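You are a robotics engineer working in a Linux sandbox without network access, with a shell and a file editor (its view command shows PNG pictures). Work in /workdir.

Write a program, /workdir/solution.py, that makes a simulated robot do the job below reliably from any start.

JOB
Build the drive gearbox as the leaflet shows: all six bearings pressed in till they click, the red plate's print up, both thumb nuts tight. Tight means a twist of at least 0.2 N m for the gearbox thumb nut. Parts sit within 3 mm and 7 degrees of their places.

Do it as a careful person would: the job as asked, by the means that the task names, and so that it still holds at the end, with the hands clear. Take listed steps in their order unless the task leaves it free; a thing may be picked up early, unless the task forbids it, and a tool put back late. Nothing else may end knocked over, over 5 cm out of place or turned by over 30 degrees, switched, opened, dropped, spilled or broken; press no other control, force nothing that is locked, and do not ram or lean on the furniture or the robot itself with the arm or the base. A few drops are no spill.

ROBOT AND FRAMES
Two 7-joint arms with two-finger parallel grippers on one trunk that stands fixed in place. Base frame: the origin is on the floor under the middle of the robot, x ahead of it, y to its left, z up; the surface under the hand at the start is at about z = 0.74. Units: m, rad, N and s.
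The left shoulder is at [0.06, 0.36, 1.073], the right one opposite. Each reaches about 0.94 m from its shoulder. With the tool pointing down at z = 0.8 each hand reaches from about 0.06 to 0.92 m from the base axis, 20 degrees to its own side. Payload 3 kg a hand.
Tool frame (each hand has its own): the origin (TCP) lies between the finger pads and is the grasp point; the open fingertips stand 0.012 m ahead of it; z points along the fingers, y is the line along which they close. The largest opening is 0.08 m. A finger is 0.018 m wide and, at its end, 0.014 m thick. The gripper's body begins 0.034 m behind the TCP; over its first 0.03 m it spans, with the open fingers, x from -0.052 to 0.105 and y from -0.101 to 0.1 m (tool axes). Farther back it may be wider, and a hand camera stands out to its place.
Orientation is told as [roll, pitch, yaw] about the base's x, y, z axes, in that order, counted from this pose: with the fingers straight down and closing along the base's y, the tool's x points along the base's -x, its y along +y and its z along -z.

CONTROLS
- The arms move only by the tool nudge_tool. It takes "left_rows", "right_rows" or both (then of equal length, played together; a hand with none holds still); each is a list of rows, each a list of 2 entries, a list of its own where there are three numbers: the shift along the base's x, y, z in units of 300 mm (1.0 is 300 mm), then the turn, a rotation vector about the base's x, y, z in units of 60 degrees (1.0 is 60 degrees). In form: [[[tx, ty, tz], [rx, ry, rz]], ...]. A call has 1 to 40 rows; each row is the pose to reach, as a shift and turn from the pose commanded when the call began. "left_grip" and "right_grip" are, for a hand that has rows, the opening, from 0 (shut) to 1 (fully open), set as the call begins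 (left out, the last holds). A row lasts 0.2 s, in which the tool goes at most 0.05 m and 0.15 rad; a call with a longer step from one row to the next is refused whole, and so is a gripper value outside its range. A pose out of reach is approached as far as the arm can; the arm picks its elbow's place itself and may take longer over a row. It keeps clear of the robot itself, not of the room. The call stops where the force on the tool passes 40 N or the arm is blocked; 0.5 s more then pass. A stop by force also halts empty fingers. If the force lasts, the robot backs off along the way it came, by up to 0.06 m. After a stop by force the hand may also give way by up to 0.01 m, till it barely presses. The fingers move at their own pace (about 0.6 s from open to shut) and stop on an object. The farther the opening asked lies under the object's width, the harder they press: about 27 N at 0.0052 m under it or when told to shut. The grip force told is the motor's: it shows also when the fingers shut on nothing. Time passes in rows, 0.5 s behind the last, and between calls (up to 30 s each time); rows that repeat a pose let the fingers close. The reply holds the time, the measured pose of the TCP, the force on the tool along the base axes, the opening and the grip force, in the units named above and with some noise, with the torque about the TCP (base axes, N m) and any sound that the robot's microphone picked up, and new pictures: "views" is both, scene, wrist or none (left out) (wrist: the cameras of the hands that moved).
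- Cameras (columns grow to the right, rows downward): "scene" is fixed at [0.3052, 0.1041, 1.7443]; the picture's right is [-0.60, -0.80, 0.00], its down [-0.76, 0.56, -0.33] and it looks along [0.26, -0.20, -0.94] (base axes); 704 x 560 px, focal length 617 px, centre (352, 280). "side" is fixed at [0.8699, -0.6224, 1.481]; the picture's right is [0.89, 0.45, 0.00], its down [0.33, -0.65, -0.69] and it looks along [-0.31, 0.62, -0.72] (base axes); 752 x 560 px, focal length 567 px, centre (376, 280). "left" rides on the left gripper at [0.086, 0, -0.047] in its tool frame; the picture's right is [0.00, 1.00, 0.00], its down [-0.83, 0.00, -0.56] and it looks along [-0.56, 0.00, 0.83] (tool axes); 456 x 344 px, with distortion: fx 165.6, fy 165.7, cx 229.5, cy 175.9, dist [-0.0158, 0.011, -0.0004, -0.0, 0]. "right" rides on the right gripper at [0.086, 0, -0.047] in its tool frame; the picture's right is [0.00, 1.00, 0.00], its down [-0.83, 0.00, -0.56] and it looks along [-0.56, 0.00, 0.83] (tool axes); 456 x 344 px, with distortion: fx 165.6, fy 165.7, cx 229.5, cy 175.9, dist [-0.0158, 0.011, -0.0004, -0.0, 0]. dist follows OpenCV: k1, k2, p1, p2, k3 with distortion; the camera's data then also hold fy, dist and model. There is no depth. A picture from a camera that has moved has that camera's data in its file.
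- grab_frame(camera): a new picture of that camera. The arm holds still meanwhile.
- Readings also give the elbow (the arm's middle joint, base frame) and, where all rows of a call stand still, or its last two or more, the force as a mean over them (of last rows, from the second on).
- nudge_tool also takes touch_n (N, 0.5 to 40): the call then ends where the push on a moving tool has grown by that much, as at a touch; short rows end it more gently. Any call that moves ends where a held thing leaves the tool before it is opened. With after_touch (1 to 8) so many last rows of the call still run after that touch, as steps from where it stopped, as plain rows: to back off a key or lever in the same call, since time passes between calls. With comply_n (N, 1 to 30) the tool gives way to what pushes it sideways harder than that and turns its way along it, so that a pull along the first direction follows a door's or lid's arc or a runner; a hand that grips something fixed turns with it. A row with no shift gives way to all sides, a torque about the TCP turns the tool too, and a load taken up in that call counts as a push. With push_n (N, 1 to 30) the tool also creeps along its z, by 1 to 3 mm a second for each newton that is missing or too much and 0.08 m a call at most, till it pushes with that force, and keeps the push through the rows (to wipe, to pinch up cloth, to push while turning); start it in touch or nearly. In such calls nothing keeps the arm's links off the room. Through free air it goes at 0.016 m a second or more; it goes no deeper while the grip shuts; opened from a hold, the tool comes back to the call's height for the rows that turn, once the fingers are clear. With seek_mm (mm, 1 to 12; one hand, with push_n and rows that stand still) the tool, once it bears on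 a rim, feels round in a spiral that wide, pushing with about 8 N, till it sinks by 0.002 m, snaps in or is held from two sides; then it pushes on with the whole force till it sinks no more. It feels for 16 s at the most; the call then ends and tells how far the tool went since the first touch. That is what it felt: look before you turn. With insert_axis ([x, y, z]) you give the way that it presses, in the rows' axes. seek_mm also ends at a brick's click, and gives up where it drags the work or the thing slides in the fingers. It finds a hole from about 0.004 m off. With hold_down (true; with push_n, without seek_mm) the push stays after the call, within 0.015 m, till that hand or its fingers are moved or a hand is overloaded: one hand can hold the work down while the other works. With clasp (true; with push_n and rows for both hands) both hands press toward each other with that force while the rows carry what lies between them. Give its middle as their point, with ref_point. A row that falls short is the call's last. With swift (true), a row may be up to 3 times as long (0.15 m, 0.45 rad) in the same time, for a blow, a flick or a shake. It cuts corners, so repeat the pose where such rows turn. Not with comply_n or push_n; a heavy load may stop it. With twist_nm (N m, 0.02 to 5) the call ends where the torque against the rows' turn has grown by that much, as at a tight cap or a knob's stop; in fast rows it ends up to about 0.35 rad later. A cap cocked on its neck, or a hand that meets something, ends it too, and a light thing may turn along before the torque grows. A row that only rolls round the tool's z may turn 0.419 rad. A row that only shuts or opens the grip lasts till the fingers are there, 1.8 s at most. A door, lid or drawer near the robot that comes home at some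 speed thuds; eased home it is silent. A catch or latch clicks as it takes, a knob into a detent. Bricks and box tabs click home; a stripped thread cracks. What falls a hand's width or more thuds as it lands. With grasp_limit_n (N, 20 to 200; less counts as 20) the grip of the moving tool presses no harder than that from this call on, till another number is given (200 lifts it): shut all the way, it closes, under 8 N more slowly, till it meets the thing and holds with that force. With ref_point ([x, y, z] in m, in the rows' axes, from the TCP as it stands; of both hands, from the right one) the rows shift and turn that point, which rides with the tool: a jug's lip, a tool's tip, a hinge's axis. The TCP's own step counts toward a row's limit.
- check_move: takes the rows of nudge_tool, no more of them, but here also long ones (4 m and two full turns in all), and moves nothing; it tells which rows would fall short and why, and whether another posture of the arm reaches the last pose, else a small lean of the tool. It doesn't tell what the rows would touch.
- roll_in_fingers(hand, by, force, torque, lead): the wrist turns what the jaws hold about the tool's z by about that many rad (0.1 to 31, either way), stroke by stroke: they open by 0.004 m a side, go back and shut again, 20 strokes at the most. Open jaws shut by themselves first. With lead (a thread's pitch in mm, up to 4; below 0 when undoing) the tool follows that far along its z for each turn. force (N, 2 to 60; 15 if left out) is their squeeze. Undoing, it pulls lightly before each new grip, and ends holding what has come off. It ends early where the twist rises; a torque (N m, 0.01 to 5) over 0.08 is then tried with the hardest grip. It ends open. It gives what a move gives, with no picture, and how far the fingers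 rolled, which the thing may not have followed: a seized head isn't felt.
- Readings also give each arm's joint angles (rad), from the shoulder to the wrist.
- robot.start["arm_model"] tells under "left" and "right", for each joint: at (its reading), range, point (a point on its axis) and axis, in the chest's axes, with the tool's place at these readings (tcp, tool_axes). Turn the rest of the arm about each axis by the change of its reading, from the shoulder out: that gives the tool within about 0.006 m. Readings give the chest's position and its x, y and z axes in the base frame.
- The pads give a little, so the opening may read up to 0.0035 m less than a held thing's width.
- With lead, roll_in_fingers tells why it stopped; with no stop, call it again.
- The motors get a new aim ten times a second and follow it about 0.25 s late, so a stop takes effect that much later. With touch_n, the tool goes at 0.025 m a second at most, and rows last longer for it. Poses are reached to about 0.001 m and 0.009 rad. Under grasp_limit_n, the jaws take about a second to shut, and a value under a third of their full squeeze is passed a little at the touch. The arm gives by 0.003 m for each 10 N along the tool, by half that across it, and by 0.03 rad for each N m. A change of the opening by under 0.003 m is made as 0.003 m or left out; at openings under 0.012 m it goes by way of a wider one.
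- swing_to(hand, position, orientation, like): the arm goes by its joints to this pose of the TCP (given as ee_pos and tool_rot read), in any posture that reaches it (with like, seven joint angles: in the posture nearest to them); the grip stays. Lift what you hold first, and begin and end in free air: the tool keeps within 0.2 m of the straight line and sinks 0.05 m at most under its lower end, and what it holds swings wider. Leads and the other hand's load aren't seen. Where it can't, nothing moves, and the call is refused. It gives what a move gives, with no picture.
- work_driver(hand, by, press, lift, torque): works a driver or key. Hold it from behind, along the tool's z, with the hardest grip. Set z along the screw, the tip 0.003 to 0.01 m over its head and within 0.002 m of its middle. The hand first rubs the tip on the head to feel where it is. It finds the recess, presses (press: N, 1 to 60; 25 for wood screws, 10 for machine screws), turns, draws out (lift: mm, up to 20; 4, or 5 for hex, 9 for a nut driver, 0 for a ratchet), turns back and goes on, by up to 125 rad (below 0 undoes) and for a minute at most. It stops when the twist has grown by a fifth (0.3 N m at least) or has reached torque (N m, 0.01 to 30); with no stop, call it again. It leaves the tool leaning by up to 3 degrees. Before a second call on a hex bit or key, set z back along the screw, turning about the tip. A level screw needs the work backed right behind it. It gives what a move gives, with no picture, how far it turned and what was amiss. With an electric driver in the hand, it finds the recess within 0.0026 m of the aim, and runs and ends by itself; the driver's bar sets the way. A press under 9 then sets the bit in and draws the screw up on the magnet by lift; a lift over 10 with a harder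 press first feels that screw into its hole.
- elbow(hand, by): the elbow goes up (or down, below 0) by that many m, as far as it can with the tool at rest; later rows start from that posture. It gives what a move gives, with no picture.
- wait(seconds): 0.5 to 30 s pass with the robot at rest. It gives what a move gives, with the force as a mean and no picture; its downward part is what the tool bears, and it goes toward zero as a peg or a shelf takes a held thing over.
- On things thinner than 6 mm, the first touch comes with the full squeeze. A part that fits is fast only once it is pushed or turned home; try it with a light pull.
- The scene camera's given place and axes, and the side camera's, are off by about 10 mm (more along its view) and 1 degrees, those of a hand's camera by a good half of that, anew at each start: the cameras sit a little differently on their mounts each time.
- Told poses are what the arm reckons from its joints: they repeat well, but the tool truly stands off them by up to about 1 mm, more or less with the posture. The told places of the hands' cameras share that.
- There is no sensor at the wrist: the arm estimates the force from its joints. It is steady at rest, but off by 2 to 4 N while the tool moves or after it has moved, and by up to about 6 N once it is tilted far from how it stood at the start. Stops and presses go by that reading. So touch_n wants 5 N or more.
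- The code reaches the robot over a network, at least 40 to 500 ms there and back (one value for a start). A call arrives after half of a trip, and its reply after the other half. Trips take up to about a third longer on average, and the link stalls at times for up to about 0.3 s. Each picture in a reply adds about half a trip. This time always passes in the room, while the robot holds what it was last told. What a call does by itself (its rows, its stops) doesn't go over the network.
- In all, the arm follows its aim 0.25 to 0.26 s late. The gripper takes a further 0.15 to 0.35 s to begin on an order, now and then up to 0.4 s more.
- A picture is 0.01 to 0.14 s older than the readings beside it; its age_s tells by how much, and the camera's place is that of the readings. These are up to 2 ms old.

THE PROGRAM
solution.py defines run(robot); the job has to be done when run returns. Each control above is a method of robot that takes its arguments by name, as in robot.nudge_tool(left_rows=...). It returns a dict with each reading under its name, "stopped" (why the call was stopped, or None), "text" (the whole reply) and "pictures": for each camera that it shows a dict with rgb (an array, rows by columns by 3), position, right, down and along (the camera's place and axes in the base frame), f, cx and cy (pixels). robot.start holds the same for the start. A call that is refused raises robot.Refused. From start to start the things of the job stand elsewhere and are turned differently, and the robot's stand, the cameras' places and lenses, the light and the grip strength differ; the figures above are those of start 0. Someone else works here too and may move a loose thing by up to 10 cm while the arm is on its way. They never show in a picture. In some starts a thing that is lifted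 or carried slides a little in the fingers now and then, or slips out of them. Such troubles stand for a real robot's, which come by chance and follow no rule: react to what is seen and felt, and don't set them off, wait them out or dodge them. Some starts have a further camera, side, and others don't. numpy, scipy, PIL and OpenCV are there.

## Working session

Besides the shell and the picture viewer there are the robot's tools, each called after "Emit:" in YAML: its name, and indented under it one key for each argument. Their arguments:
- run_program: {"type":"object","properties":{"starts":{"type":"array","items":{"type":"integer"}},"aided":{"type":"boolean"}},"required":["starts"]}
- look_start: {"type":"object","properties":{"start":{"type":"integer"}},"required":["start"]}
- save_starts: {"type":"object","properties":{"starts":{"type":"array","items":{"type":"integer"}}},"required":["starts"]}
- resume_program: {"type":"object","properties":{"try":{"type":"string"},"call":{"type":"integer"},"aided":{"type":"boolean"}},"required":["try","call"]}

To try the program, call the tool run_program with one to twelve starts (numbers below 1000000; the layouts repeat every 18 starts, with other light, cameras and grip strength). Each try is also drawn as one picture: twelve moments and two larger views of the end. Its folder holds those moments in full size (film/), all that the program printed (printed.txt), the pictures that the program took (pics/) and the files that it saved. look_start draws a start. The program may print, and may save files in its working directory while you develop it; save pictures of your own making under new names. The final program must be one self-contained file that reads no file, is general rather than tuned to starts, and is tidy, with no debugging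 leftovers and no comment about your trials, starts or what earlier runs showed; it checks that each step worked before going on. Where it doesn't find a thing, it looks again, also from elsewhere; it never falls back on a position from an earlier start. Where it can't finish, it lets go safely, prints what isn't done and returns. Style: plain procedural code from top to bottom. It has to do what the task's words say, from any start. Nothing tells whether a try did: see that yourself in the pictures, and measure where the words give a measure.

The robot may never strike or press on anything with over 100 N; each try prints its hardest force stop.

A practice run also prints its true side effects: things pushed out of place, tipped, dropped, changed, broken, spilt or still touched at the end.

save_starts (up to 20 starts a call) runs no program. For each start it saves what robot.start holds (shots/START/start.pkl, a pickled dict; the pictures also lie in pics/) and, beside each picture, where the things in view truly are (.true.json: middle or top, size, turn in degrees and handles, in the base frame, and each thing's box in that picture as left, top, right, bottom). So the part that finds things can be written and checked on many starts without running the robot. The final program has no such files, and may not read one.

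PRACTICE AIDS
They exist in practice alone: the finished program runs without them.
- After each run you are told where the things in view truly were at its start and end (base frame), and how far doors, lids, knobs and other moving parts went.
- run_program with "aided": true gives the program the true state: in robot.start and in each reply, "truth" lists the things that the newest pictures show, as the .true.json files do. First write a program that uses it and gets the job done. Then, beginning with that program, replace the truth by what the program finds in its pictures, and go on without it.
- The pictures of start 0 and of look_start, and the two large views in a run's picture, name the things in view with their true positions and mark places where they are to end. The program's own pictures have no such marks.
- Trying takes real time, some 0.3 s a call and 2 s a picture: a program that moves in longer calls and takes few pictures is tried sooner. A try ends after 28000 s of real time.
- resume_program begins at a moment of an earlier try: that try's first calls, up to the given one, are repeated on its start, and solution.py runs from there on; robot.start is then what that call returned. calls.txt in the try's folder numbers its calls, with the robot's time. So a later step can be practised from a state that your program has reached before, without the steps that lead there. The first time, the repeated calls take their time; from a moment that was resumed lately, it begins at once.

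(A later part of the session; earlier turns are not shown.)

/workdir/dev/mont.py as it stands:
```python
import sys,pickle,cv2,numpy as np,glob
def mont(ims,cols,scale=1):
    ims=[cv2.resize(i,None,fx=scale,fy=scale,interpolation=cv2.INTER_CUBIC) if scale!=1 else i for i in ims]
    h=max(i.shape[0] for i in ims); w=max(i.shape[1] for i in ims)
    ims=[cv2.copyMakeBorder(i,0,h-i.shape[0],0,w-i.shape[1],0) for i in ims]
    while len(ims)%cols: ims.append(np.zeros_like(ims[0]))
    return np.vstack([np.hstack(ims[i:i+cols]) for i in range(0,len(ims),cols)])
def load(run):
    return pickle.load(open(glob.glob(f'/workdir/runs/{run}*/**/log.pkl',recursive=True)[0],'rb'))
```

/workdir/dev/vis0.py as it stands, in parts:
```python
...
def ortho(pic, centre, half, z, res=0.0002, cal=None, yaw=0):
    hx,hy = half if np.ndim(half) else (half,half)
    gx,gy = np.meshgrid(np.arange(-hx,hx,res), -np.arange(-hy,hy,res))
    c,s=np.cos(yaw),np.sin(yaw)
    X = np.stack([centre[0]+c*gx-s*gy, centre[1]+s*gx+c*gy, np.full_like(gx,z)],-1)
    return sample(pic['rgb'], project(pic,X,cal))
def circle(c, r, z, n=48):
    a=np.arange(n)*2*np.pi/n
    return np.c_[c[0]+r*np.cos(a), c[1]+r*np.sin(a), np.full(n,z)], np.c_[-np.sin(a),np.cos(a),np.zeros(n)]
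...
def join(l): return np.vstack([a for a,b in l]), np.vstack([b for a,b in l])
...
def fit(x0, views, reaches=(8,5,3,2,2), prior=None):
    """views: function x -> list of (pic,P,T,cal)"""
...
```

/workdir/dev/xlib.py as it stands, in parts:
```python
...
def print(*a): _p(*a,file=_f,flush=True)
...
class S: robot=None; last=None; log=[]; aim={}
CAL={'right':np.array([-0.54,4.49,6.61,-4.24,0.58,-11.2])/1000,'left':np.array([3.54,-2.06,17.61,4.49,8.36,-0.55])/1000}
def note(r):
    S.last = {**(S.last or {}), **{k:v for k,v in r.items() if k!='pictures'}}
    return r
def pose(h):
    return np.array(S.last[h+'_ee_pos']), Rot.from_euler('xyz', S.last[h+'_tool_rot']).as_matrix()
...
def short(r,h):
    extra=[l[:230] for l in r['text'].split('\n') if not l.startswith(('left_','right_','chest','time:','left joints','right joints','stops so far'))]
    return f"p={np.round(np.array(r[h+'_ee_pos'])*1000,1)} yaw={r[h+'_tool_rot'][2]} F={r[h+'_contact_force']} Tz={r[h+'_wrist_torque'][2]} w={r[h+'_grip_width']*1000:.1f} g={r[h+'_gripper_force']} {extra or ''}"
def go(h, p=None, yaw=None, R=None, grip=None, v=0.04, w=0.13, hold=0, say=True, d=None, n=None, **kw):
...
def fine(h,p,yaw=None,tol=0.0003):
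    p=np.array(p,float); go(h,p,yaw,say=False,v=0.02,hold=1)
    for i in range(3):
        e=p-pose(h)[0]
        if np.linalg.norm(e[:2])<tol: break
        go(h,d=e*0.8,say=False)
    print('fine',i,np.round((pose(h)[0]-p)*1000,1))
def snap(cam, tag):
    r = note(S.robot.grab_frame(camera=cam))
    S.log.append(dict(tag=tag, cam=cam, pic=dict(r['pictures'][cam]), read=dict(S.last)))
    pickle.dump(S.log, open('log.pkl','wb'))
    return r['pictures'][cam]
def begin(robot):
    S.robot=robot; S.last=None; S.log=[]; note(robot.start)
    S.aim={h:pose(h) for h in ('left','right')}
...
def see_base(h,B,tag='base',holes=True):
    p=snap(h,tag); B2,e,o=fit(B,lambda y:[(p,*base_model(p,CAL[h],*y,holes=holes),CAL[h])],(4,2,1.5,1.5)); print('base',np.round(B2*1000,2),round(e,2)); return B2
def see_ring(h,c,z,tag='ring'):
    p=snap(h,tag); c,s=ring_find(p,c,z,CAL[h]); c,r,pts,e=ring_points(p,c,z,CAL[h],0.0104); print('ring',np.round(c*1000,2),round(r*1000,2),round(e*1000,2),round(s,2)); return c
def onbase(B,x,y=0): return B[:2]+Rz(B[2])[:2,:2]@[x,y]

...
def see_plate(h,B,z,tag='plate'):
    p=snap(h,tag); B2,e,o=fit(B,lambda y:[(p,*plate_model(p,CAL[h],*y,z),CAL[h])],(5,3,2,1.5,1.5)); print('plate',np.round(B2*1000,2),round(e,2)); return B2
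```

View /workdir/v/a.png

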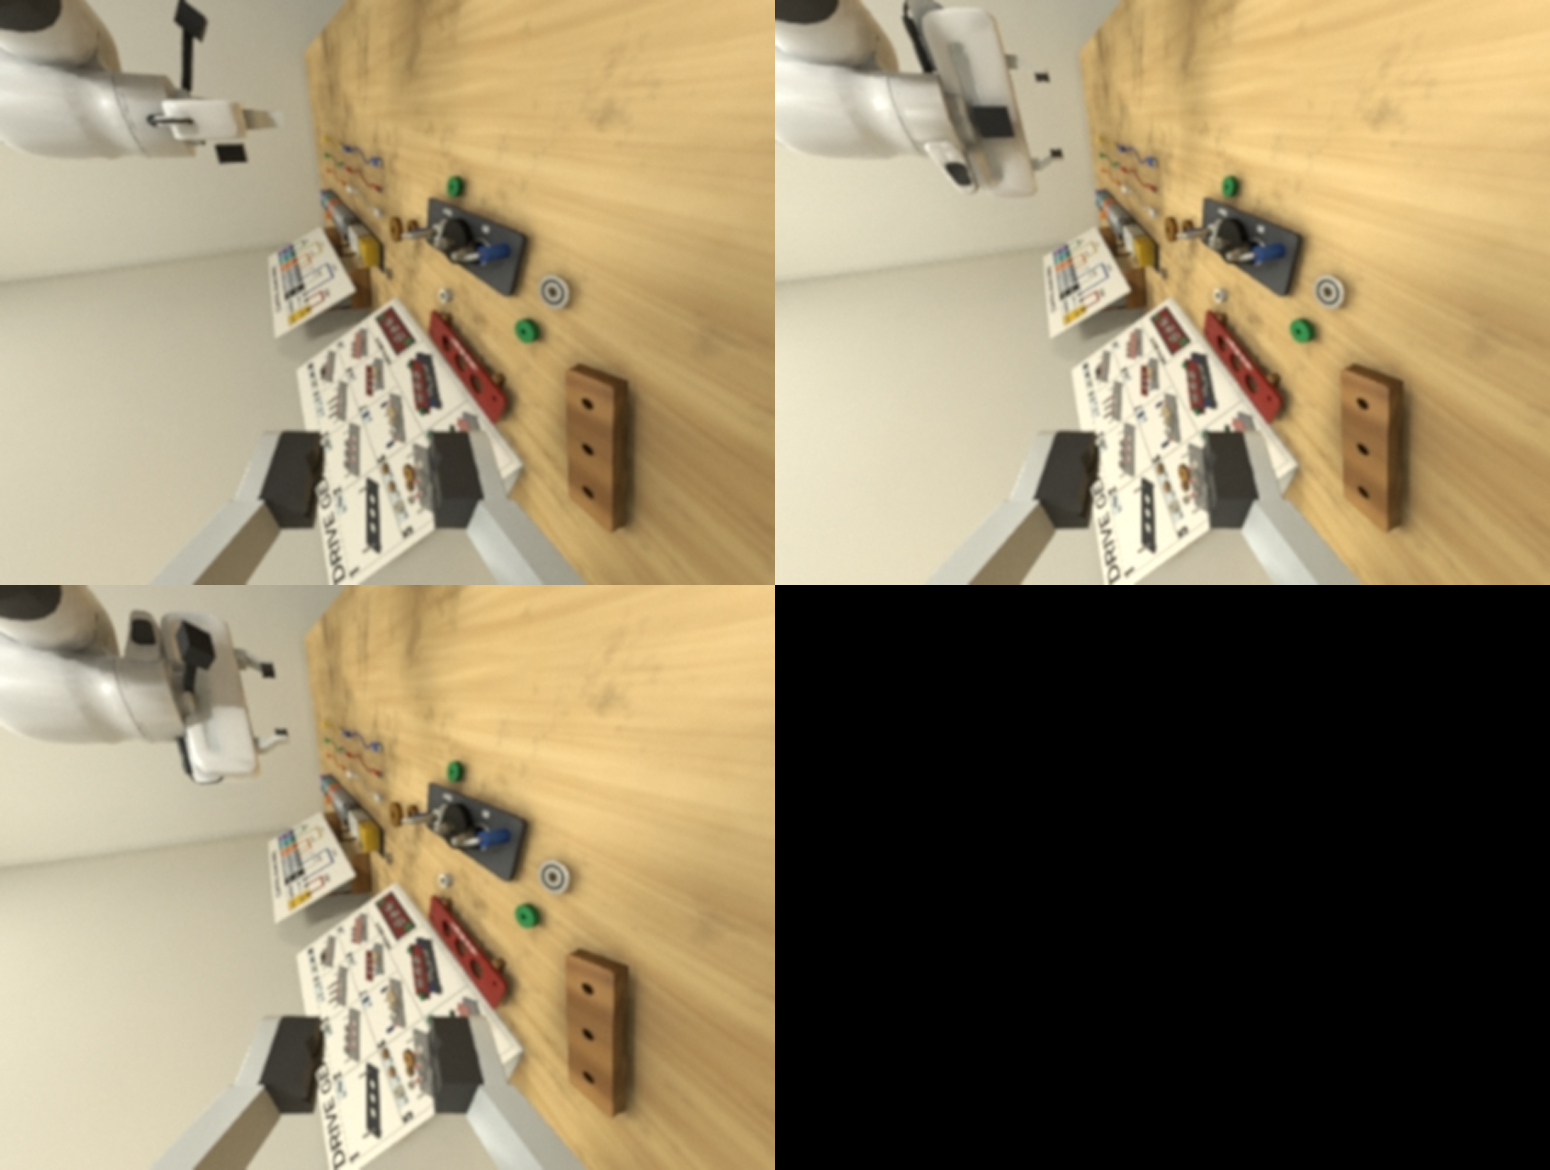

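View /workdir/v/b.png

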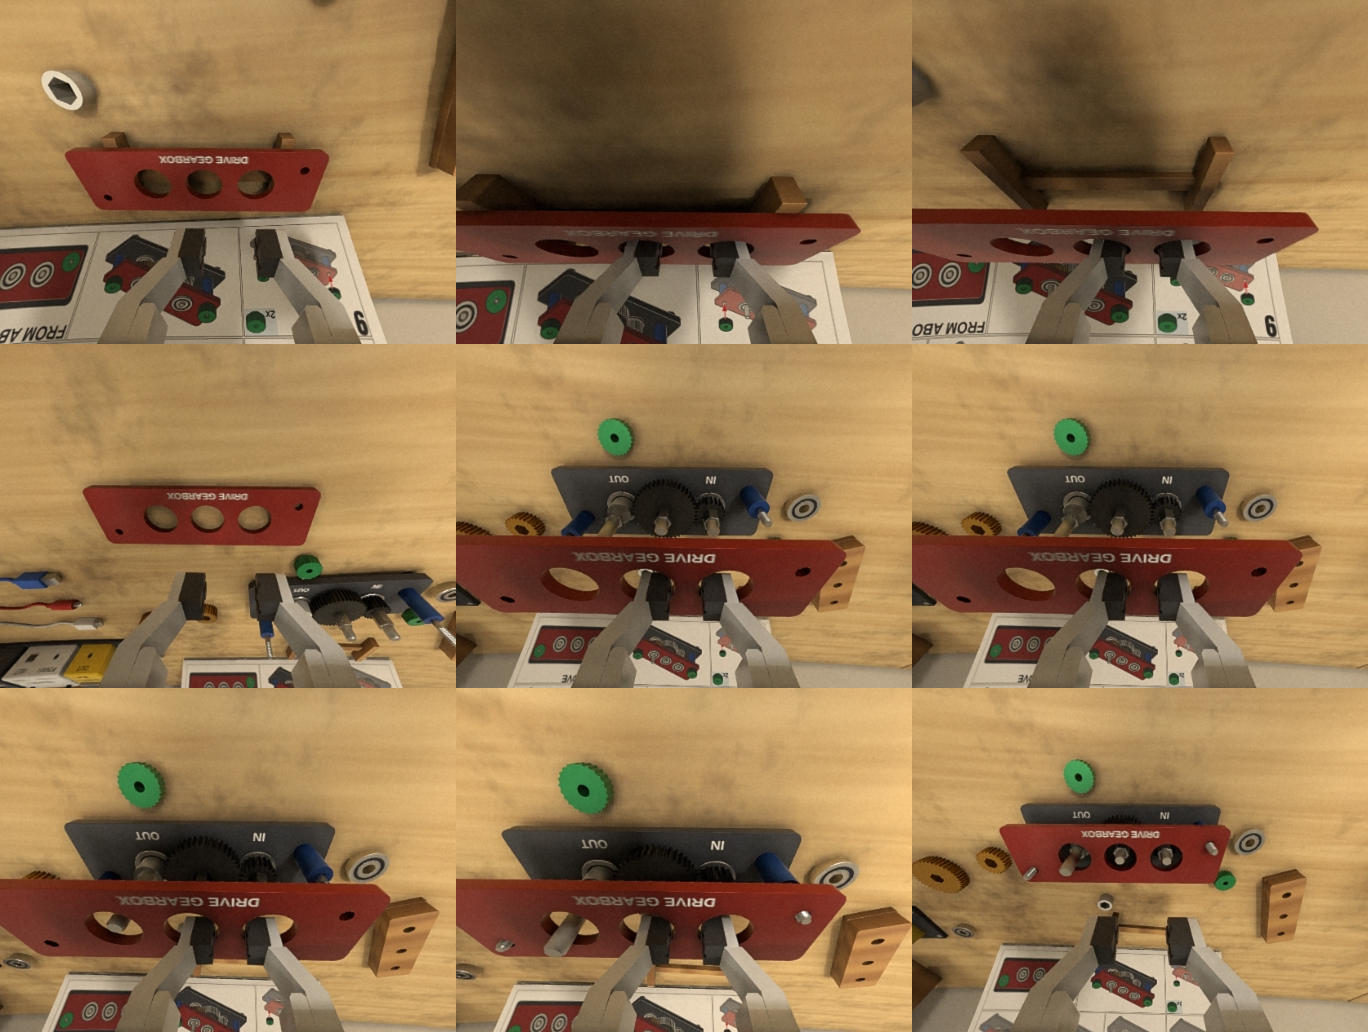

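```bash
cd /workdir; sed -n 12,18p runs/010_start3/out.txt | cut -c1-700; tail -2 runs/010_start3/calls.txt
cat > dev/e9.py <<'E'
def tr(r,*names):
    for t in r.get('truth',[]):
        if any(n in t['name'] for n in names): print('   T',t['name'],t['centre'],t['yaw'],t['tilt'],t['foot_top_z'])
def see_green(h,c,z):
    p=snap(h,'nut'); res=0.00025; half=0.035
    im=ortho(p,c,half,z,res,CAL[h]).astype(np.float32)+1
    g=(im[...,1]>1.3*im[...,0]).astype(np.uint8); ii,jj=np.nonzero(g)
    c=np.array([c[0]-half+jj.mean()*res,c[1]+half-ii.mean()*res])
    x,e,o=fit(c,lambda x:[(p,*join([circle(x,0.00315,z,24)]),CAL[h])],(4,2,1.5)); print('nut',c*1000,x*1000,e); return x
def run(robot):
    begin(robot)
    B=np.array([0.5805,-0.0838,-1.530])
    for h,k,b in (('right',2,(0.7745,-0.3635)),('left',0,(0.446,0.149)),('left',1,(0.580,0.0544))):
        if k==0: go('right',[0.40,-0.45,1.0],0,grip=0.08,say=False)
        go(h,[*b,0.87],0,grip=0.042,say=False); go(h,[*b,0.80],say=False,hold=1)
        c=see_ring(h,b,0.7485)
        fine(h,[*c,0.757]); p=pose(h)[0]; off=c-p[:2]; hz=0.7485-p[2]
        go(h,grip=0,hold=3)
        go(h,[*c,0.86],say=False,v=0.03); t=onbase(B,(k-1)*0.04055)
        go(h,[*t,0.85],0,say=False,hold=1)
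        B=see_plate(h,B,0.7895); t=onbase(B,(k-1)*0.04055)
        fine(h,[*t,(0.812 if k==2 else 0.794)+0.009-hz+0.003]); snap(h,'over')
        go(h,d=[0,0,-0.006],v=0.001,hold=1)
        if k==2: go(h,[*t,0.812],v=0.002,hold=1)
        go(h,[*t,0.806],v=0.001,hold=1);go(h,[*t,0.8025],v=0.001,hold=1)
        go(h,grip=0.040,hold=2,say=False); go(h,d=[0,0,0.010],say=False); snap(h,'rel')
        go(h,grip=0.014,hold=3,say=False); go(h,[*t,0.806])
        for i in range(6): 
            r=go(h,d=[0,0,-0.0025],n=2,hold=2)
            if r['stopped'] or 'heard' in r['text'] or r[h+'_contact_force'][2]>30: break
        go(h,[*t,0.87],say=False); snap(h,'rel')
    h='left'; b=(0.640,0.030)
    go(h,[*b,0.87],0,grip=0.038,say=False); go(h,[*b,0.82],say=False,hold=1); c=see_green(h,b,0.750)
    go(h,[*c,0.82],0,say=False);fine(h,[*c,0.7565]); go(h,grip=0,hold=3); snap(h,'held')
    go(h,[*c,0.86],say=False,v=0.03); t=onbase(B,-0.0758,-0.0139); go(h,[*t,0.85],0,say=False,hold=1)
    B=see_plate(h,B,0.7895); t=onbase(B,-0.0758,-0.0139); fine(h,[*t,0.803+0.0165+0.003]); snap(h,'over')
    for i in range(8):
        r=go(h,d=[0,0,-0.002],n=2,hold=1)
        if r[h+'_contact_force'][2]>4: break
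    snap(h,'on')
    t0=r['time']
    r=note(robot.roll_in_fingers(hand=h,by=6.3,lead=1.0,torque=0.3)); S.aim[h]=pose(h); print(short(r,h),r['time']-t0,list(r)); print(r['text']); snap(h,'roll')
E
cat dev/vis0.py dev/xlib.py dev/e9.py > solution.py
```

```text
l [ 598.5 -166.4  783. ]  -> p=[ 599.3 -166.5  785.1] yaw=0.002 F=[-1.3, 0.9, 3.9] Tz=0.07 w=15.0 g=39.3 
l [520. 170. 960.]  -> p=[519.4 170.2 959.8] yaw=-0.002 F=[-2.1, 5.2, 0.0] Tz=0.13 w=29.9 g=0.0 
r [ 500. -120.  930.]  -> p=[ 451.4 -294.9  949.6] yaw=1.499 F=[-0.1, 0.3, -1.0] Tz=0.23 w=79.8 g=0.1 
r [ 500. -120.  930.]  -> p=[ 451.6 -296.   949.5] yaw=-1.005 F=[-1.0, 2.5, -2.6] Tz=0.13 w=79.8 g=0.1 
p=[620.1 -59.9 900.4] yaw=0.005 F=[0.2, 2.4, 1.4] Tz=0.31 w=79.8 g=0.0  [0.543, 0.468, -0.054, 1.88, 0.037, 0.794, 0.461] 477.0
right hand would fall short: row 1 (row 1: the arm is stretched; short by 0.124 m and 0.0 rad; no clear posture reaches the last pose from here) ['stopped', 'text', 'right hand would fall short', 'truth', 'pictures']
r [756.  -15.5 820. ]  -> p=[755.8 -16.  819.2] yaw=-0.068 F=[-0.8, 1.9, -1.1] Tz=0.09 w=27.0 g=0.0 
423 527.9 s grab_frame
424 528.8 s nudge_tool
```

Emit:
resume_program:
  try: "010_start3"
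  call: 424
  aided: true

```text
start 3: the program ran to its end; ended at 690 s after 119 calls; force stops 4, the hardest at 40 N; side effects: none; picture: runs/011_start3/film.png
truly, at the start (base frame, m): gearbox base middle [0.59, -0.085, 0.771], turned -90.0 degrees; front plate middle [0.755, -0.04, 0.757], turned -94.0 degrees; short gear shaft middle [0.59, 0.122, 0.764], turned -134.0 degrees; short gear shaft middle [0.672, -0.05, 0.764], turned 160.0 degrees; long gear shaft middle [0.73, 0.162, 0.78], turned -66.0 degrees; small black gear middle [0.721, -0.295, 0.746], turned -5.0 degrees; large black gear middle [0.531, -0.295, 0.746], turned -68.0 degrees; small bronze gear middle [0.621, -0.245, 0.746], turned 12.0 degrees; large bronze gear middle [0.649, -0.324, 0.746], turned 134.0 degrees; white spacer middle [0.673, -0.241, 0.747], turned -142.0 degrees; white spacer middle [0.686, -0.113, 0.747], turned 61.0 degrees; blue standoff middle [0.418, -0.078, 0.755], turned 73.0 degrees; blue standoff middle [0.515, 0.193, 0.755], turned 18.0 degrees; gearbox bearing middle [0.461, 0.066, 0.745], turned -145.0 degrees; gearbox bearing middle [0.462, -0.13, 0.745], turned -44.0 degrees; gearbox bearing middle [0.446, 0.149, 0.745], turned 152.0 degrees
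truly, at the end (base frame, m): gearbox base middle [0.582, -0.087, 0.771], turned -88.0 degrees; front plate middle [0.46, -0.216, 0.743], turned -90.0 degrees; short gear shaft middle [0.58, -0.044, 0.771], turned -166.0 degrees; short gear shaft middle [0.633, -0.01, 0.746], turned 154.0 degrees; long gear shaft middle [0.583, -0.125, 0.779], turned -56.0 degrees; small black gear middle [0.58, -0.044, 0.764], turned -106.0 degrees; large black gear middle [0.581, -0.085, 0.764], turned -156.0 degrees; small bronze gear middle [0.621, -0.245, 0.746], turned 12.0 degrees; large bronze gear middle [0.649, -0.324, 0.746], turned 134.0 degrees; white spacer middle [0.584, -0.125, 0.763], turned -176.0 degrees; white spacer middle [0.686, -0.113, 0.747], turned 61.0 degrees; blue standoff middle [0.599, -0.166, 0.769], turned 72.0 degrees; blue standoff middle [0.564, -0.009, 0.769], turned 19.0 degrees; gearbox bearing middle [0.583, -0.125, 0.752], turned -42.0 degrees; gearbox bearing middle [0.599, 0.026, 0.744], turned 71.0 degrees; gearbox bearing middle [0.576, 0.046, 0.745], turned -92.0 degrees
```

```bash
cd /workdir; cat runs/011_start3/out.txt | cut -c1-250 | head -50; python3 -c "
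import sys; sys.path.insert(0,'dev')
from mont import *
L=load('011')
cv2.imwrite('v/b.png',mont([l['pic']['rgb'][:,:,::-1] for l in L][:9],3,1))
"
```

```text
ring [ 773.62 -363.57] 10.47 0.07 0.87
fine 1 [ 0.1 -0.1  0.6]
r [ 773.5 -364.   756.7]  -> p=[ 773.9 -363.7  757.8] yaw=-0.005 F=[-1.0, 1.5, -0.1] Tz=-0.02 w=30.2 g=38.8 
plate [  580.66   -84.16 -1533.43] 0.52
fine 2 [ 0.  -0.5  0.1]
r [ 581.9 -125.1  827.1]  -> p=[ 582.4 -125.2  827. ] yaw=0.002 F=[-2.0, 1.5, 0.1] Tz=0.26 w=30.2 g=39.0 
r [ 582.2 -124.7  812. ]  -> p=[ 582.3 -124.5  811.9] yaw=0.002 F=[0.3, 2.0, -3.0] Tz=0.3 w=30.2 g=38.7 
r [ 582.2 -124.7  806. ]  -> p=[ 582.4 -124.7  805.7] yaw=0.002 F=[2.0, 2.1, -3.1] Tz=0.23 w=30.2 g=39.1 
r [ 582.2 -124.7  802.5]  -> p=[ 582.6 -124.8  802.8] yaw=0.002 F=[1.9, 2.0, -2.9] Tz=0.24 w=30.2 g=39.3 
r [ 582.2 -124.7  806. ]  -> p=[ 582.6 -124.7  806.2] yaw=0.001 F=[1.4, 2.2, -1.9] Tz=0.12 w=13.9 g=0.0 
r [ 582.2 -124.7  803.5]  -> p=[ 582.8 -124.2  805.6] yaw=0.001 F=[-0.1, 1.5, 2.5] Tz=0.2 w=13.9 g=0.0 
r [ 582.2 -124.7  801. ]  -> p=[ 583.1 -124.   805.5] yaw=0.001 F=[-1.7, 0.8, 6.9] Tz=0.2 w=13.9 g=0.1 
r [ 582.2 -124.7  798.5]  -> p=[ 583.1 -123.9  805.4] yaw=0.0 F=[-2.3, -0.1, 13.0] Tz=0.21 w=13.9 g=0.0 
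r [ 582.2 -124.7  796. ]  -> p=[ 583.3 -123.7  805.4] yaw=0.0 F=[-3.3, -0.6, 17.4] Tz=0.21 w=13.9 g=0.0 
r [ 582.2 -124.7  793.5]  -> p=[ 583.1 -124.   804.4] yaw=0.002 F=[-1.6, 2.0, 3.6] Tz=0.23 w=13.9 g=0.1 ['heard: snap', 'stopped in row 3 (right hand): the force on the tool passed its limit at 40 N (the readings are from after the stop); the command
ring [446.62 149.37] 10.39 0.04 0.83
fine 2 [0.2 0.7 0.1]
l [446.2 150.  756.8]  -> p=[446.8 150.1 757.1] yaw=0.0 F=[-0.7, 1.2, 0.2] Tz=0.08 w=30.0 g=38.7 
plate [  581.13   -85.3  -1544.36] 0.55
fine 2 [-0.2  0.5  0.2]
l [579.8 -44.4 807.9]  -> p=[580.9 -44.8 812.6] yaw=0.002 F=[-0.5, 1.3, 7.9] Tz=0.02 w=30.0 g=39.0 
l [580.1 -44.8 806. ]  -> p=[581.2 -45.  812.3] yaw=0.0 F=[-1.2, 1.8, 12.7] Tz=-0.06 w=30.0 g=38.8 
l [580.1 -44.8 802.5]  -> p=[581.7 -45.8 811.6] yaw=0.0 F=[-2.8, 1.8, 19.0] Tz=0.04 w=30.0 g=39.0 
l [580.1 -44.8 806. ]  -> p=[580.5 -44.4 806.6] yaw=0.0 F=[-0.9, -0.1, 0.0] Tz=0.09 w=14.0 g=0.1 
l [580.1 -44.8 803.5]  -> p=[580.4 -44.4 803.9] yaw=0.0 F=[1.9, -0.7, 1.8] Tz=0.12 w=14.0 g=0.1 
l [580.1 -44.8 801. ]  -> p=[580.5 -44.3 801.5] yaw=0.0 F=[0.3, 0.7, 0.9] Tz=0.22 w=14.0 g=0.2 
l [580.1 -44.8 798.5]  -> p=[580.6 -44.4 799.3] yaw=0.0 F=[0.2, 0.9, 2.5] Tz=0.1 w=14.0 g=0.0 
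l [580.1 -44.8 796. ]  -> p=[580.6 -44.5 796.6] yaw=0.0 F=[0.6, 0.6, 1.9] Tz=0.23 w=14.0 g=0.1 
l [580.1 -44.8 793.5]  -> p=[580.8 -44.4 795.3] yaw=0.0 F=[-1.1, 1.4, 5.9] Tz=0.17 w=14.0 g=0.3 
l [580.1 -44.8 791. ]  -> p=[580.7 -44.2 791.6] yaw=0.0 F=[-1.4, 0.3, 0.2] Tz=0.14 w=14.0 g=0.4 
ring [579.75  54.18] 10.49 0.11 0.77
l [576.9  57.  742.7]  -> p=[582.3  49.8 763.5] yaw=-0.014 F=[-1.4, 1.1, -1.4] Tz=0.18 w=42.0 g=0.0 ['stopped in row 1 (left hand): the force on the tool passed its limit at 40 N (the readings are from after the stop); the commanded pose is now the m
fine 2 [ 3.4 -0.8  5.1]
l [580.3  53.3 758.3]  -> p=[583.   53.8 761.8] yaw=-0.002 F=[4.4, -1.7, 6.9] Tz=0.32 w=0.0 g=31.1 
plate [  581.99   -86.72 -1546.19] 0.45
fine 2 [0.5 0.4 0.7]
l [581.6 -88.  813.6]  -> p=[581.9 -86.3 813.8] yaw=0.002 F=[1.9, -0.3, 0.9] Tz=0.15 w=0.0 g=30.4 
l [582.  -86.7 806. ]  -> p=[583.  -85.7 809.9] yaw=0.002 F=[-1.5, 0.4, 8.7] Tz=0.2 w=0.0 g=30.6 
l [582.  -86.7 802.5]  -> p=[583.1 -85.7 807.3] yaw=0.002 F=[-2.3, 3.2, 8.2] Tz=0.06 w=0.0 g=30.1 
l [582.  -86.7 806. ]  -> p=[582.2 -85.8 806.8] yaw=0.002 F=[1.3, -0.4, 0.7] Tz=0.19 w=14.0 g=0.0 
l [582.  -86.7 803.5]  -> p=[582.  -85.6 804.1] yaw=0.002 F=[1.4, 0.6, 1.7] Tz=0.28 w=14.0 g=0.0 
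l [582.  -86.7 801. ]  -> p=[582.3 -85.7 801.7] yaw=0.002 F=[-0.7, 0.1, 1.8] Tz=0.11 w=14.0 g=0.0 
l [582.  -86.7 798.5]  -> p=[582.2 -85.7 798.7] yaw=0.002 F=[0.1, -1.0, 2.0] Tz=0.06 w=14.0 g=0.2 
l [582.  -86.7 796. ]  -> p=[582.6 -85.4 796.5] yaw=0.002 F=[-0.3, -1.3, 1.7] Tz=0.09 w=14.0 g=0.2 
l [582.  -86.7 793.5]  -> p=[582.5 -85.5 795.1] yaw=0.002 F=[-2.8, -1.2, 4.5] Tz=0.16 w=14.0 g=0.5 
l [582.  -86.7 791. ]  -> p=[582.7 -85.5 791.6] yaw=0.002 F=[0.0, 1.0, 3.8] Tz=0.14 w=12.9 g=32.0 
nut [635.0582  43.1882] [638.3853  42.9761] 0.15236627171503994
l [638.4  43.  756.5]  -> p=[638.8  43.9 762.3] yaw=0.002 F=[-1.3, 2.8, 3.3] Tz=0.1 w=37.8 g=0.1 ['stopped in row 5 (left hand): the force on the tool passed its limit at 40 N (the readings are from after the stop); the commanded pose is now the meas
fine 2 [2.5 0.1 4.7]
l [635.6  42.5 749.3]  -> p=[638.2  42.7 755.6] yaw=0.007 F=[-0.8, 4.6, 14.3] Tz=-0.02 w=24.4 g=39.5 
```

View /workdir/v/b.png

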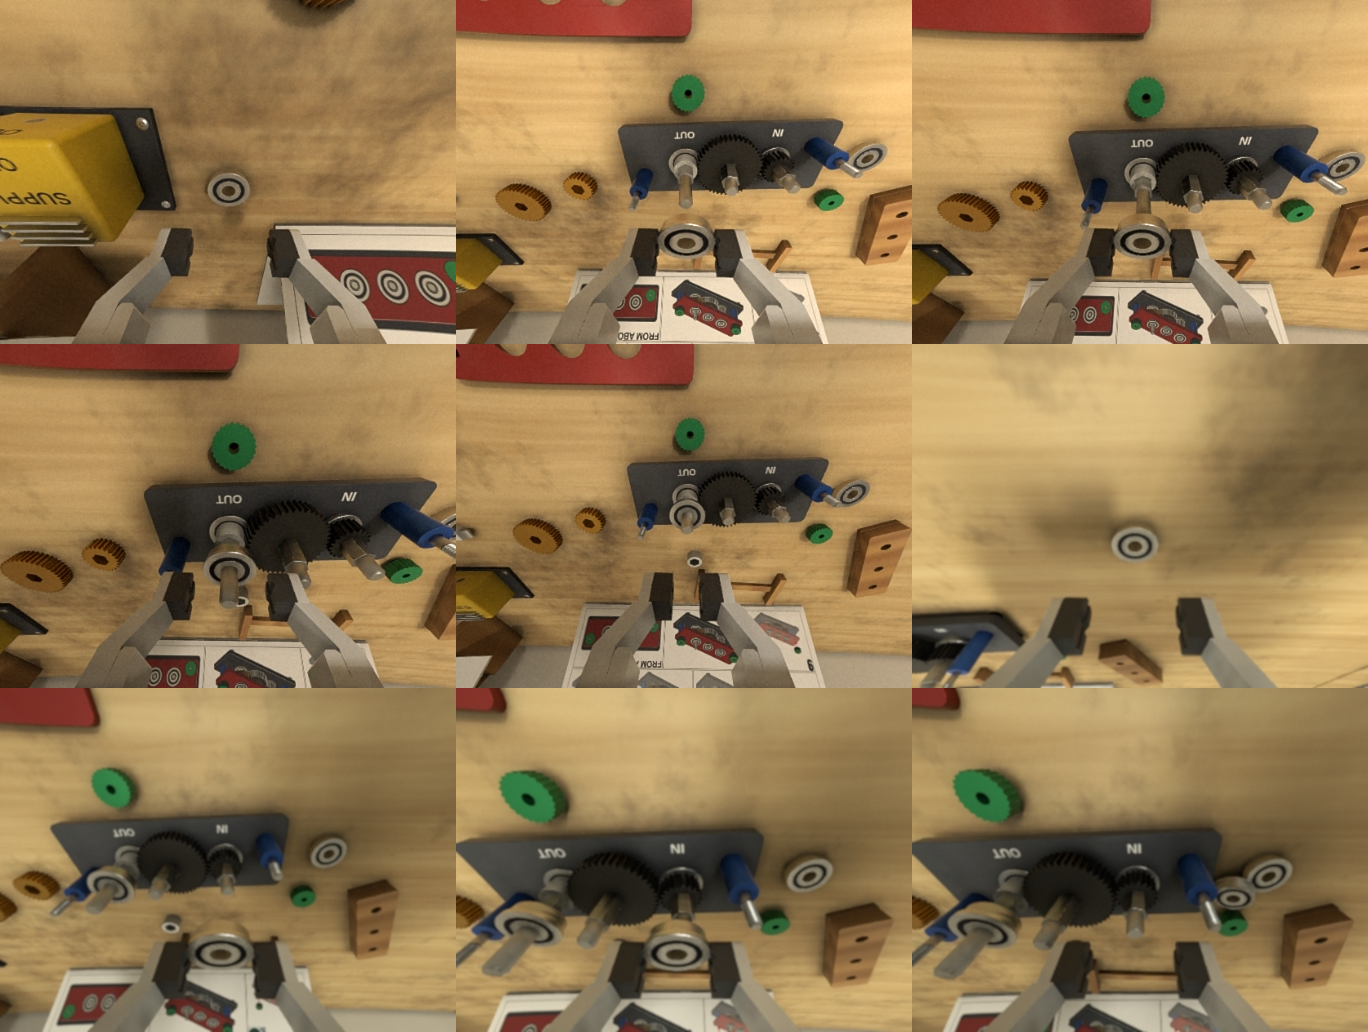

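```bash
cd /workdir
cat > dev/e10.py <<'E'
def tr(r,*names):
    for t in r.get('truth',[]):
        if any(n in t['name'] for n in names): print('   T',t['name'],t['centre'],t['yaw'],t['tilt'],t['foot_top_z'])
def see_green(h,c,z):
    p=snap(h,'nut'); res=0.00025; half=0.035
    im=ortho(p,c,half,z,res,CAL[h]).astype(np.float32)+1
    g=(im[...,1]>1.3*im[...,0]).astype(np.uint8); ii,jj=np.nonzero(g)
    c=np.array([c[0]-half+jj.mean()*res,c[1]+half-ii.mean()*res])
    x,e,o=fit(c,lambda x:[(p,*join([circle(x,0.0128,z,48)]),CAL[h])],(3,2,1.5))
    x,e,o=fit(x,lambda x:[(p,*join([circle(x,0.00315,z,24)]),CAL[h])],(2,1.5)); print('nut',c*1000,x*1000,e); return x
def run(robot):
    begin(robot); h='left'
    go('right',[0.42,-0.45,1.0],0,grip=0.08,say=False)
    B=np.array([0.59,-0.082,-1.5708])
    for b,s in (((0.5147,0.1928),(-0.0758,-0.0139)),((0.4185,-0.078),(0.0823,0.014))):
        for att in range(2):
            go(h,[*b,0.86],0,grip=0.03,say=False); fine(h,[*b,0.770]); go(h,grip=0,hold=3)
            go(h,[*b,0.86],say=False,v=0.02); t=onbase(B,*s); go(h,[*t,0.86],say=False); B=see_base(h,B); t=onbase(B,*s)
            break
        fine(h,[*t,0.835]); go(h,[*t,0.826],v=0.002,say=False); go(h,[*t,0.79],v=0.004); go(h,[*t,0.783],v=0.0015,hold=1)
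        go(h,grip=0.03,hold=2,say=False); go(h,[*t,0.87],say=False)
    go(h,[0.40,0.45,1.0],0,say=False)
    h='right'
    P=np.array([0.7547,-0.0358,-1.634]); Y=P[2]+np.pi/2
    for att in range(3):
        c=onbase(P,-0.0203); go(h,[*c,0.87],Y,grip=0.0265,say=False); go(h,[*c,0.82],Y,hold=1); P=see_plate(h,P,0.7597); Y=P[2]+np.pi/2; c=onbase(P,-0.0203)
        fine(h,[*c,0.778],Y); go(h,[*c,0.7675],v=0.002,hold=1); go(h,grip=0,hold=4); p=pose(h)[0]; hz=0.7597-p[2]
        r=go(h,[*c,0.85],v=0.01)
        if not r['stopped']: break
    t=onbase(B,-0.0203); go(h,[*t,0.85],B[2]+np.pi/2,v=0.02,hold=1); p,R=pose(h)
    H=see_plate(h,np.r_[onbase(np.r_[p[:2],B[2]],0.0203),B[2]],p[2]+hz,'held'); B=see_base(h,B)
    t=p[:2]+B[:2]-H[:2]
    fine(h,[*t,0.8035+0.006-hz+0.003],S.last[h+'_tool_rot'][2]+B[2]-H[2])
    go(h,d=[0,0,-0.007],v=0.001,hold=1);go(h,d=[0,0,-0.007],v=0.001,hold=1)
    go(h,grip=0.0265,hold=3); go(h,[*t,0.87],say=False); snap(h,'rel')
    go('right',[0.42,-0.45,1.0],0,grip=0.08,say=False)
    h='left'; b=(0.640,0.030)
    go(h,[*b,0.87],0,grip=0.038,say=False); go(h,[*b,0.82],say=False,hold=1); c=see_green(h,b,0.750)
    go(h,[*c,0.82],0,say=False);fine(h,[*c,0.7565]); go(h,grip=0,hold=3); snap(h,'held')
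    go(h,[*c,0.86],say=False,v=0.02); t=onbase(B,-0.0758,-0.0139); go(h,[*t,0.85],0,say=False,hold=1)
    B=see_plate(h,B,0.7895); t=onbase(B,-0.0758,-0.0139); fine(h,[*t,0.803+0.0165+0.003]); snap(h,'over')
    for i in range(9):
        r=go(h,d=[0,0,-0.002],n=2,hold=1)
        if r[h+'_contact_force'][2]>5: break
    snap(h,'on')
    for i in range(4):
        t0=S.last['time']
        r=note(robot.roll_in_fingers(hand=h,by=12.6,lead=1.0,torque=0.3)); S.aim[h]=pose(h); print(short(r,h),r['time']-t0,{k:v for k,v in r.items() if not k.startswith(('left','right','text','truth','chest'))}); snap(h,'roll')
        r=note(robot.nudge_tool(left_rows=[[[0,0,0],[0,0,0]]],views='wrist')); tr(r,'plate','base','nut')
E
cat dev/vis0.py dev/xlib.py dev/e10.py > solution.py
```

```text
(no output)
```

Emit:
run_program:
  starts: [3]
  aided: true

```text
start 3: the program ran to its end; ended at 307 s after 80 calls; force stops 0; side effects: none; picture: runs/012_start3/film.png
truly, at the start (base frame, m): gearbox base middle [0.59, -0.085, 0.771], turned -90.0 degrees; front plate middle [0.755, -0.04, 0.757], turned -94.0 degrees; short gear shaft middle [0.59, 0.122, 0.764], turned -134.0 degrees; short gear shaft middle [0.672, -0.05, 0.764], turned 160.0 degrees; long gear shaft middle [0.73, 0.162, 0.78], turned -66.0 degrees; small black gear middle [0.721, -0.295, 0.746], turned -5.0 degrees; large black gear middle [0.531, -0.295, 0.746], turned -68.0 degrees; small bronze gear middle [0.621, -0.245, 0.746], turned 12.0 degrees; large bronze gear middle [0.649, -0.324, 0.746], turned 134.0 degrees; white spacer middle [0.673, -0.241, 0.747], turned -142.0 degrees; white spacer middle [0.686, -0.113, 0.747], turned 61.0 degrees; blue standoff middle [0.418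, -0.078, 0.755], turned 73.0 degrees; blue standoff middle [0.515, 0.193, 0.755], turned 18.0 degrees; gearbox bearing middle [0.461, 0.066, 0.745], turned -145.0 degrees; gearbox bearing middle [0.462, -0.13, 0.745], turned -44.0 degrees; gearbox bearing middle [0.446, 0.149, 0.745], turned 152.0 degrees
truly, at the end (base frame, m): gearbox base middle [0.586, -0.082, 0.771], turned -88.0 degrees; front plate middle [0.586, -0.083, 0.786], turned -88.0 degrees; short gear shaft middle [0.59, 0.122, 0.764], turned -134.0 degrees; short gear shaft middle [0.672, -0.05, 0.764], turned 160.0 degrees; long gear shaft middle [0.73, 0.162, 0.78], turned -66.0 degrees; small black gear middle [0.721, -0.295, 0.746], turned -5.0 degrees; large black gear middle [0.531, -0.295, 0.746], turned -68.0 degrees; small bronze gear middle [0.621, -0.245, 0.746], turned 12.0 degrees; large bronze gear middle [0.649, -0.324, 0.746], turned 134.0 degrees; white spacer middle [0.673, -0.241, 0.747], turned -142.0 degrees; white spacer middle [0.686, -0.113, 0.747], turned 61.0 degrees; blue standoff middle [0.603, -0.162, 0.769], turned 74.0 degrees; blue standoff middle [0.568, -0.005, 0.769], turned 20.0 degrees; gearbox bearing middle [0.461, 0.066, 0.745], turned -145.0 degrees; gearbox bearing middle [0.462, -0.13, 0.745], turned -44.0 degrees; gearbox bearing middle [0.446, 0.149, 0.745], turned 152.0 degrees
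```

```bash
cd /workdir; cat runs/012_start3/out.txt | cut -c1-700 | tail -48; python3 -c "
import sys; sys.path.insert(0,'dev')
from mont import *
L=load('012')
cv2.imwrite('v/b.png',mont([l['pic']['rgb'][:,:,::-1] for l in L][-9:],3,1))
"
```

```text
fine 2 [0.3 0.1 0.5]
l [514.3 192.6 770.3]  -> p=[514.3 191.7 770.6] yaw=-0.005 F=[-1.4, 0.9, 1.8] Tz=0.18 w=15.0 g=38.7 
base [  588.97   -81.26 -1562.77] 0.34
fine 0 [0.  0.2 0.1]
l [574.5  -5.6 790. ]  -> p=[575.   -6.5 790.7] yaw=-0.006 F=[-1.2, -3.8, 2.8] Tz=0.14 w=15.0 g=39.2 
l [574.5  -5.6 783. ]  -> p=[575.   -6.4 784.4] yaw=-0.006 F=[0.4, -0.7, 3.7] Tz=0.08 w=15.0 g=39.0 
fine 2 [-0.1  0.2  0.3]
l [418.3 -78.2 770.1]  -> p=[418.5 -78.3 770.4] yaw=-0.003 F=[-1.5, 1.5, -0.1] Tz=0.19 w=15.0 g=38.5 
base [  589.26   -82.98 -1566.04] 0.31
fine 0 [ 0.  -0.3  0.1]
l [ 603.7 -165.2  790. ]  -> p=[ 604.1 -164.9  790.1] yaw=-0.003 F=[-0.1, -0.6, 1.4] Tz=0.01 w=15.0 g=39.0 
l [ 603.7 -165.2  783. ]  -> p=[ 604.3 -164.9  784.3] yaw=-0.003 F=[-0.9, 1.2, 2.4] Tz=0.27 w=15.0 g=39.3 
r [756.  -15.5 820. ]  -> p=[755.8 -15.7 819.6] yaw=-0.058 F=[0.6, 0.2, -0.8] Tz=0.15 w=26.7 g=0.1 
plate [  754.78   -35.82 -1635.16] 0.14
fine 0 [ 0.  -0.   0.4]
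r [756.1 -15.6 767.5]  -> p=[756.1 -15.2 767.2] yaw=-0.066 F=[-0.5, 2.5, -0.2] Tz=0.26 w=26.7 g=0.0 
r [756.1 -15.6 767.5]  -> p=[756.2 -15.3 767.3] yaw=-0.066 F=[-0.1, 2.0, -0.1] Tz=0.22 w=16.6 g=39.0 
r [756.1 -15.6 850. ]  -> p=[756.3 -16.  849.8] yaw=-0.066 F=[-1.6, 2.3, -2.7] Tz=0.23 w=16.6 g=38.7 
r [589.2 -62.7 850. ]  -> p=[589.3 -63.3 850.3] yaw=0.0 F=[0.3, 2.5, -4.1] Tz=0.33 w=16.6 g=38.6 
plate [  587.98   -82.54 -1573.51] 0.25
base [  588.78   -81.66 -1571.87] 0.16
fine 2 [-0.2  0.1 -0.3]
r [590.6 -62.5 812.9]  -> p=[590.1 -62.3 812.7] yaw=0.0 F=[0.3, 0.0, -0.9] Tz=0.33 w=16.6 g=39.1 
r [590.6 -62.5 805.9]  -> p=[590.  -62.2 805.8] yaw=0.0 F=[0.2, 1.9, -1.6] Tz=0.11 w=16.6 g=39.0 
r [590.6 -62.5 805.9]  -> p=[590.  -62.2 805.8] yaw=0.0 F=[0.3, 1.6, -0.3] Tz=0.18 w=26.7 g=0.1 
nut [635.2206  43.0616] [635.999   42.9742] 0.15015466086946078
fine 0 [ 0.1  0.  -0.2]
l [636.   43.  756.5]  -> p=[636.   42.9 756.2] yaw=-0.003 F=[-0.6, 1.3, 0.4] Tz=0.16 w=24.4 g=39.3 
plate [  589.1    -82.59 -1569.07] 0.39
fine 0 [ 0.  -0.1  0.1]
l [575.1  -6.8 820.5]  -> p=[575.3  -7.  820.5] yaw=-0.003 F=[0.1, -0.1, 0.4] Tz=0.09 w=24.4 g=38.8 
l [575.1  -6.8 818.5]  -> p=[575.3  -7.1 819.4] yaw=-0.003 F=[-1.1, 2.1, 2.6] Tz=0.01 w=24.4 g=38.8 
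l [575.1  -6.8 816.5]  -> p=[575.9  -7.1 818.9] yaw=-0.003 F=[0.0, 0.7, 4.5] Tz=0.02 w=24.4 g=38.8 
l [575.1  -6.8 814.5]  -> p=[576.6  -6.8 818.2] yaw=-0.004 F=[1.1, 1.7, 6.0] Tz=0.03 w=24.4 g=38.2 
p=[573.4  -6.3 811.1] yaw=3.102 F=[-0.8, -0.1, 0.1] Tz=0.12 w=38.9 g=0.0 ['fingers rolled: 12.601', 'strokes: 5'] 42.19999999999999 {'stopped': None, 'time': 139.2, 'fingers rolled': 12.601, 'strokes': 5, 'pictures': {}}
   T gearbox base [0.589, -0.084, 0.771] -89.0 0 [0.74, 0.803]
   T front plate [0.589, -0.085, 0.786] -89.0 0 [0.783, 0.79]
p=[571.6  -5.9 811.4] yaw=3.063 F=[0.9, 0.2, 0.7] Tz=0.04 w=39.0 g=0.1 ['fingers rolled: 12.601', 'strokes: 5'] 51.70000000000002 {'stopped': None, 'time': 191.9, 'fingers rolled': 12.601, 'strokes': 5, 'pictures': {}}
   T gearbox base [0.588, -0.084, 0.771] -89.0 0 [0.74, 0.803]
   T front plate [0.588, -0.085, 0.786] -89.0 0 [0.783, 0.79]
p=[568.2  -5.3 811.1] yaw=3.019 F=[-1.6, 0.5, 0.7] Tz=0.08 w=39.6 g=0.1 ['fingers rolled: 12.601', 'strokes: 5'] 51.900000000000006 {'stopped': None, 'time': 244.8, 'fingers rolled': 12.601, 'strokes': 5, 'pictures': {}}
   T gearbox base [0.586, -0.082, 0.771] -88.0 0 [0.74, 0.803]
   T front plate [0.586, -0.083, 0.786] -88.0 0 [0.783, 0.79]
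p=[566.6  -4.8 813.6] yaw=2.988 F=[-0.8, 0.7, 0.8] Tz=0.16 w=38.7 g=0.1 ['fingers rolled: 12.601', 'strokes: 5'] 59.69999999999999 {'stopped': None, 'time': 305.5, 'fingers rolled': 12.601, 'strokes': 5, 'pictures': {}}
   T gearbox base [0.586, -0.082, 0.771] -88.0 0 [0.74, 0.803]
   T front plate [0.586, -0.083, 0.786] -88.0 0 [0.783, 0.79]
```

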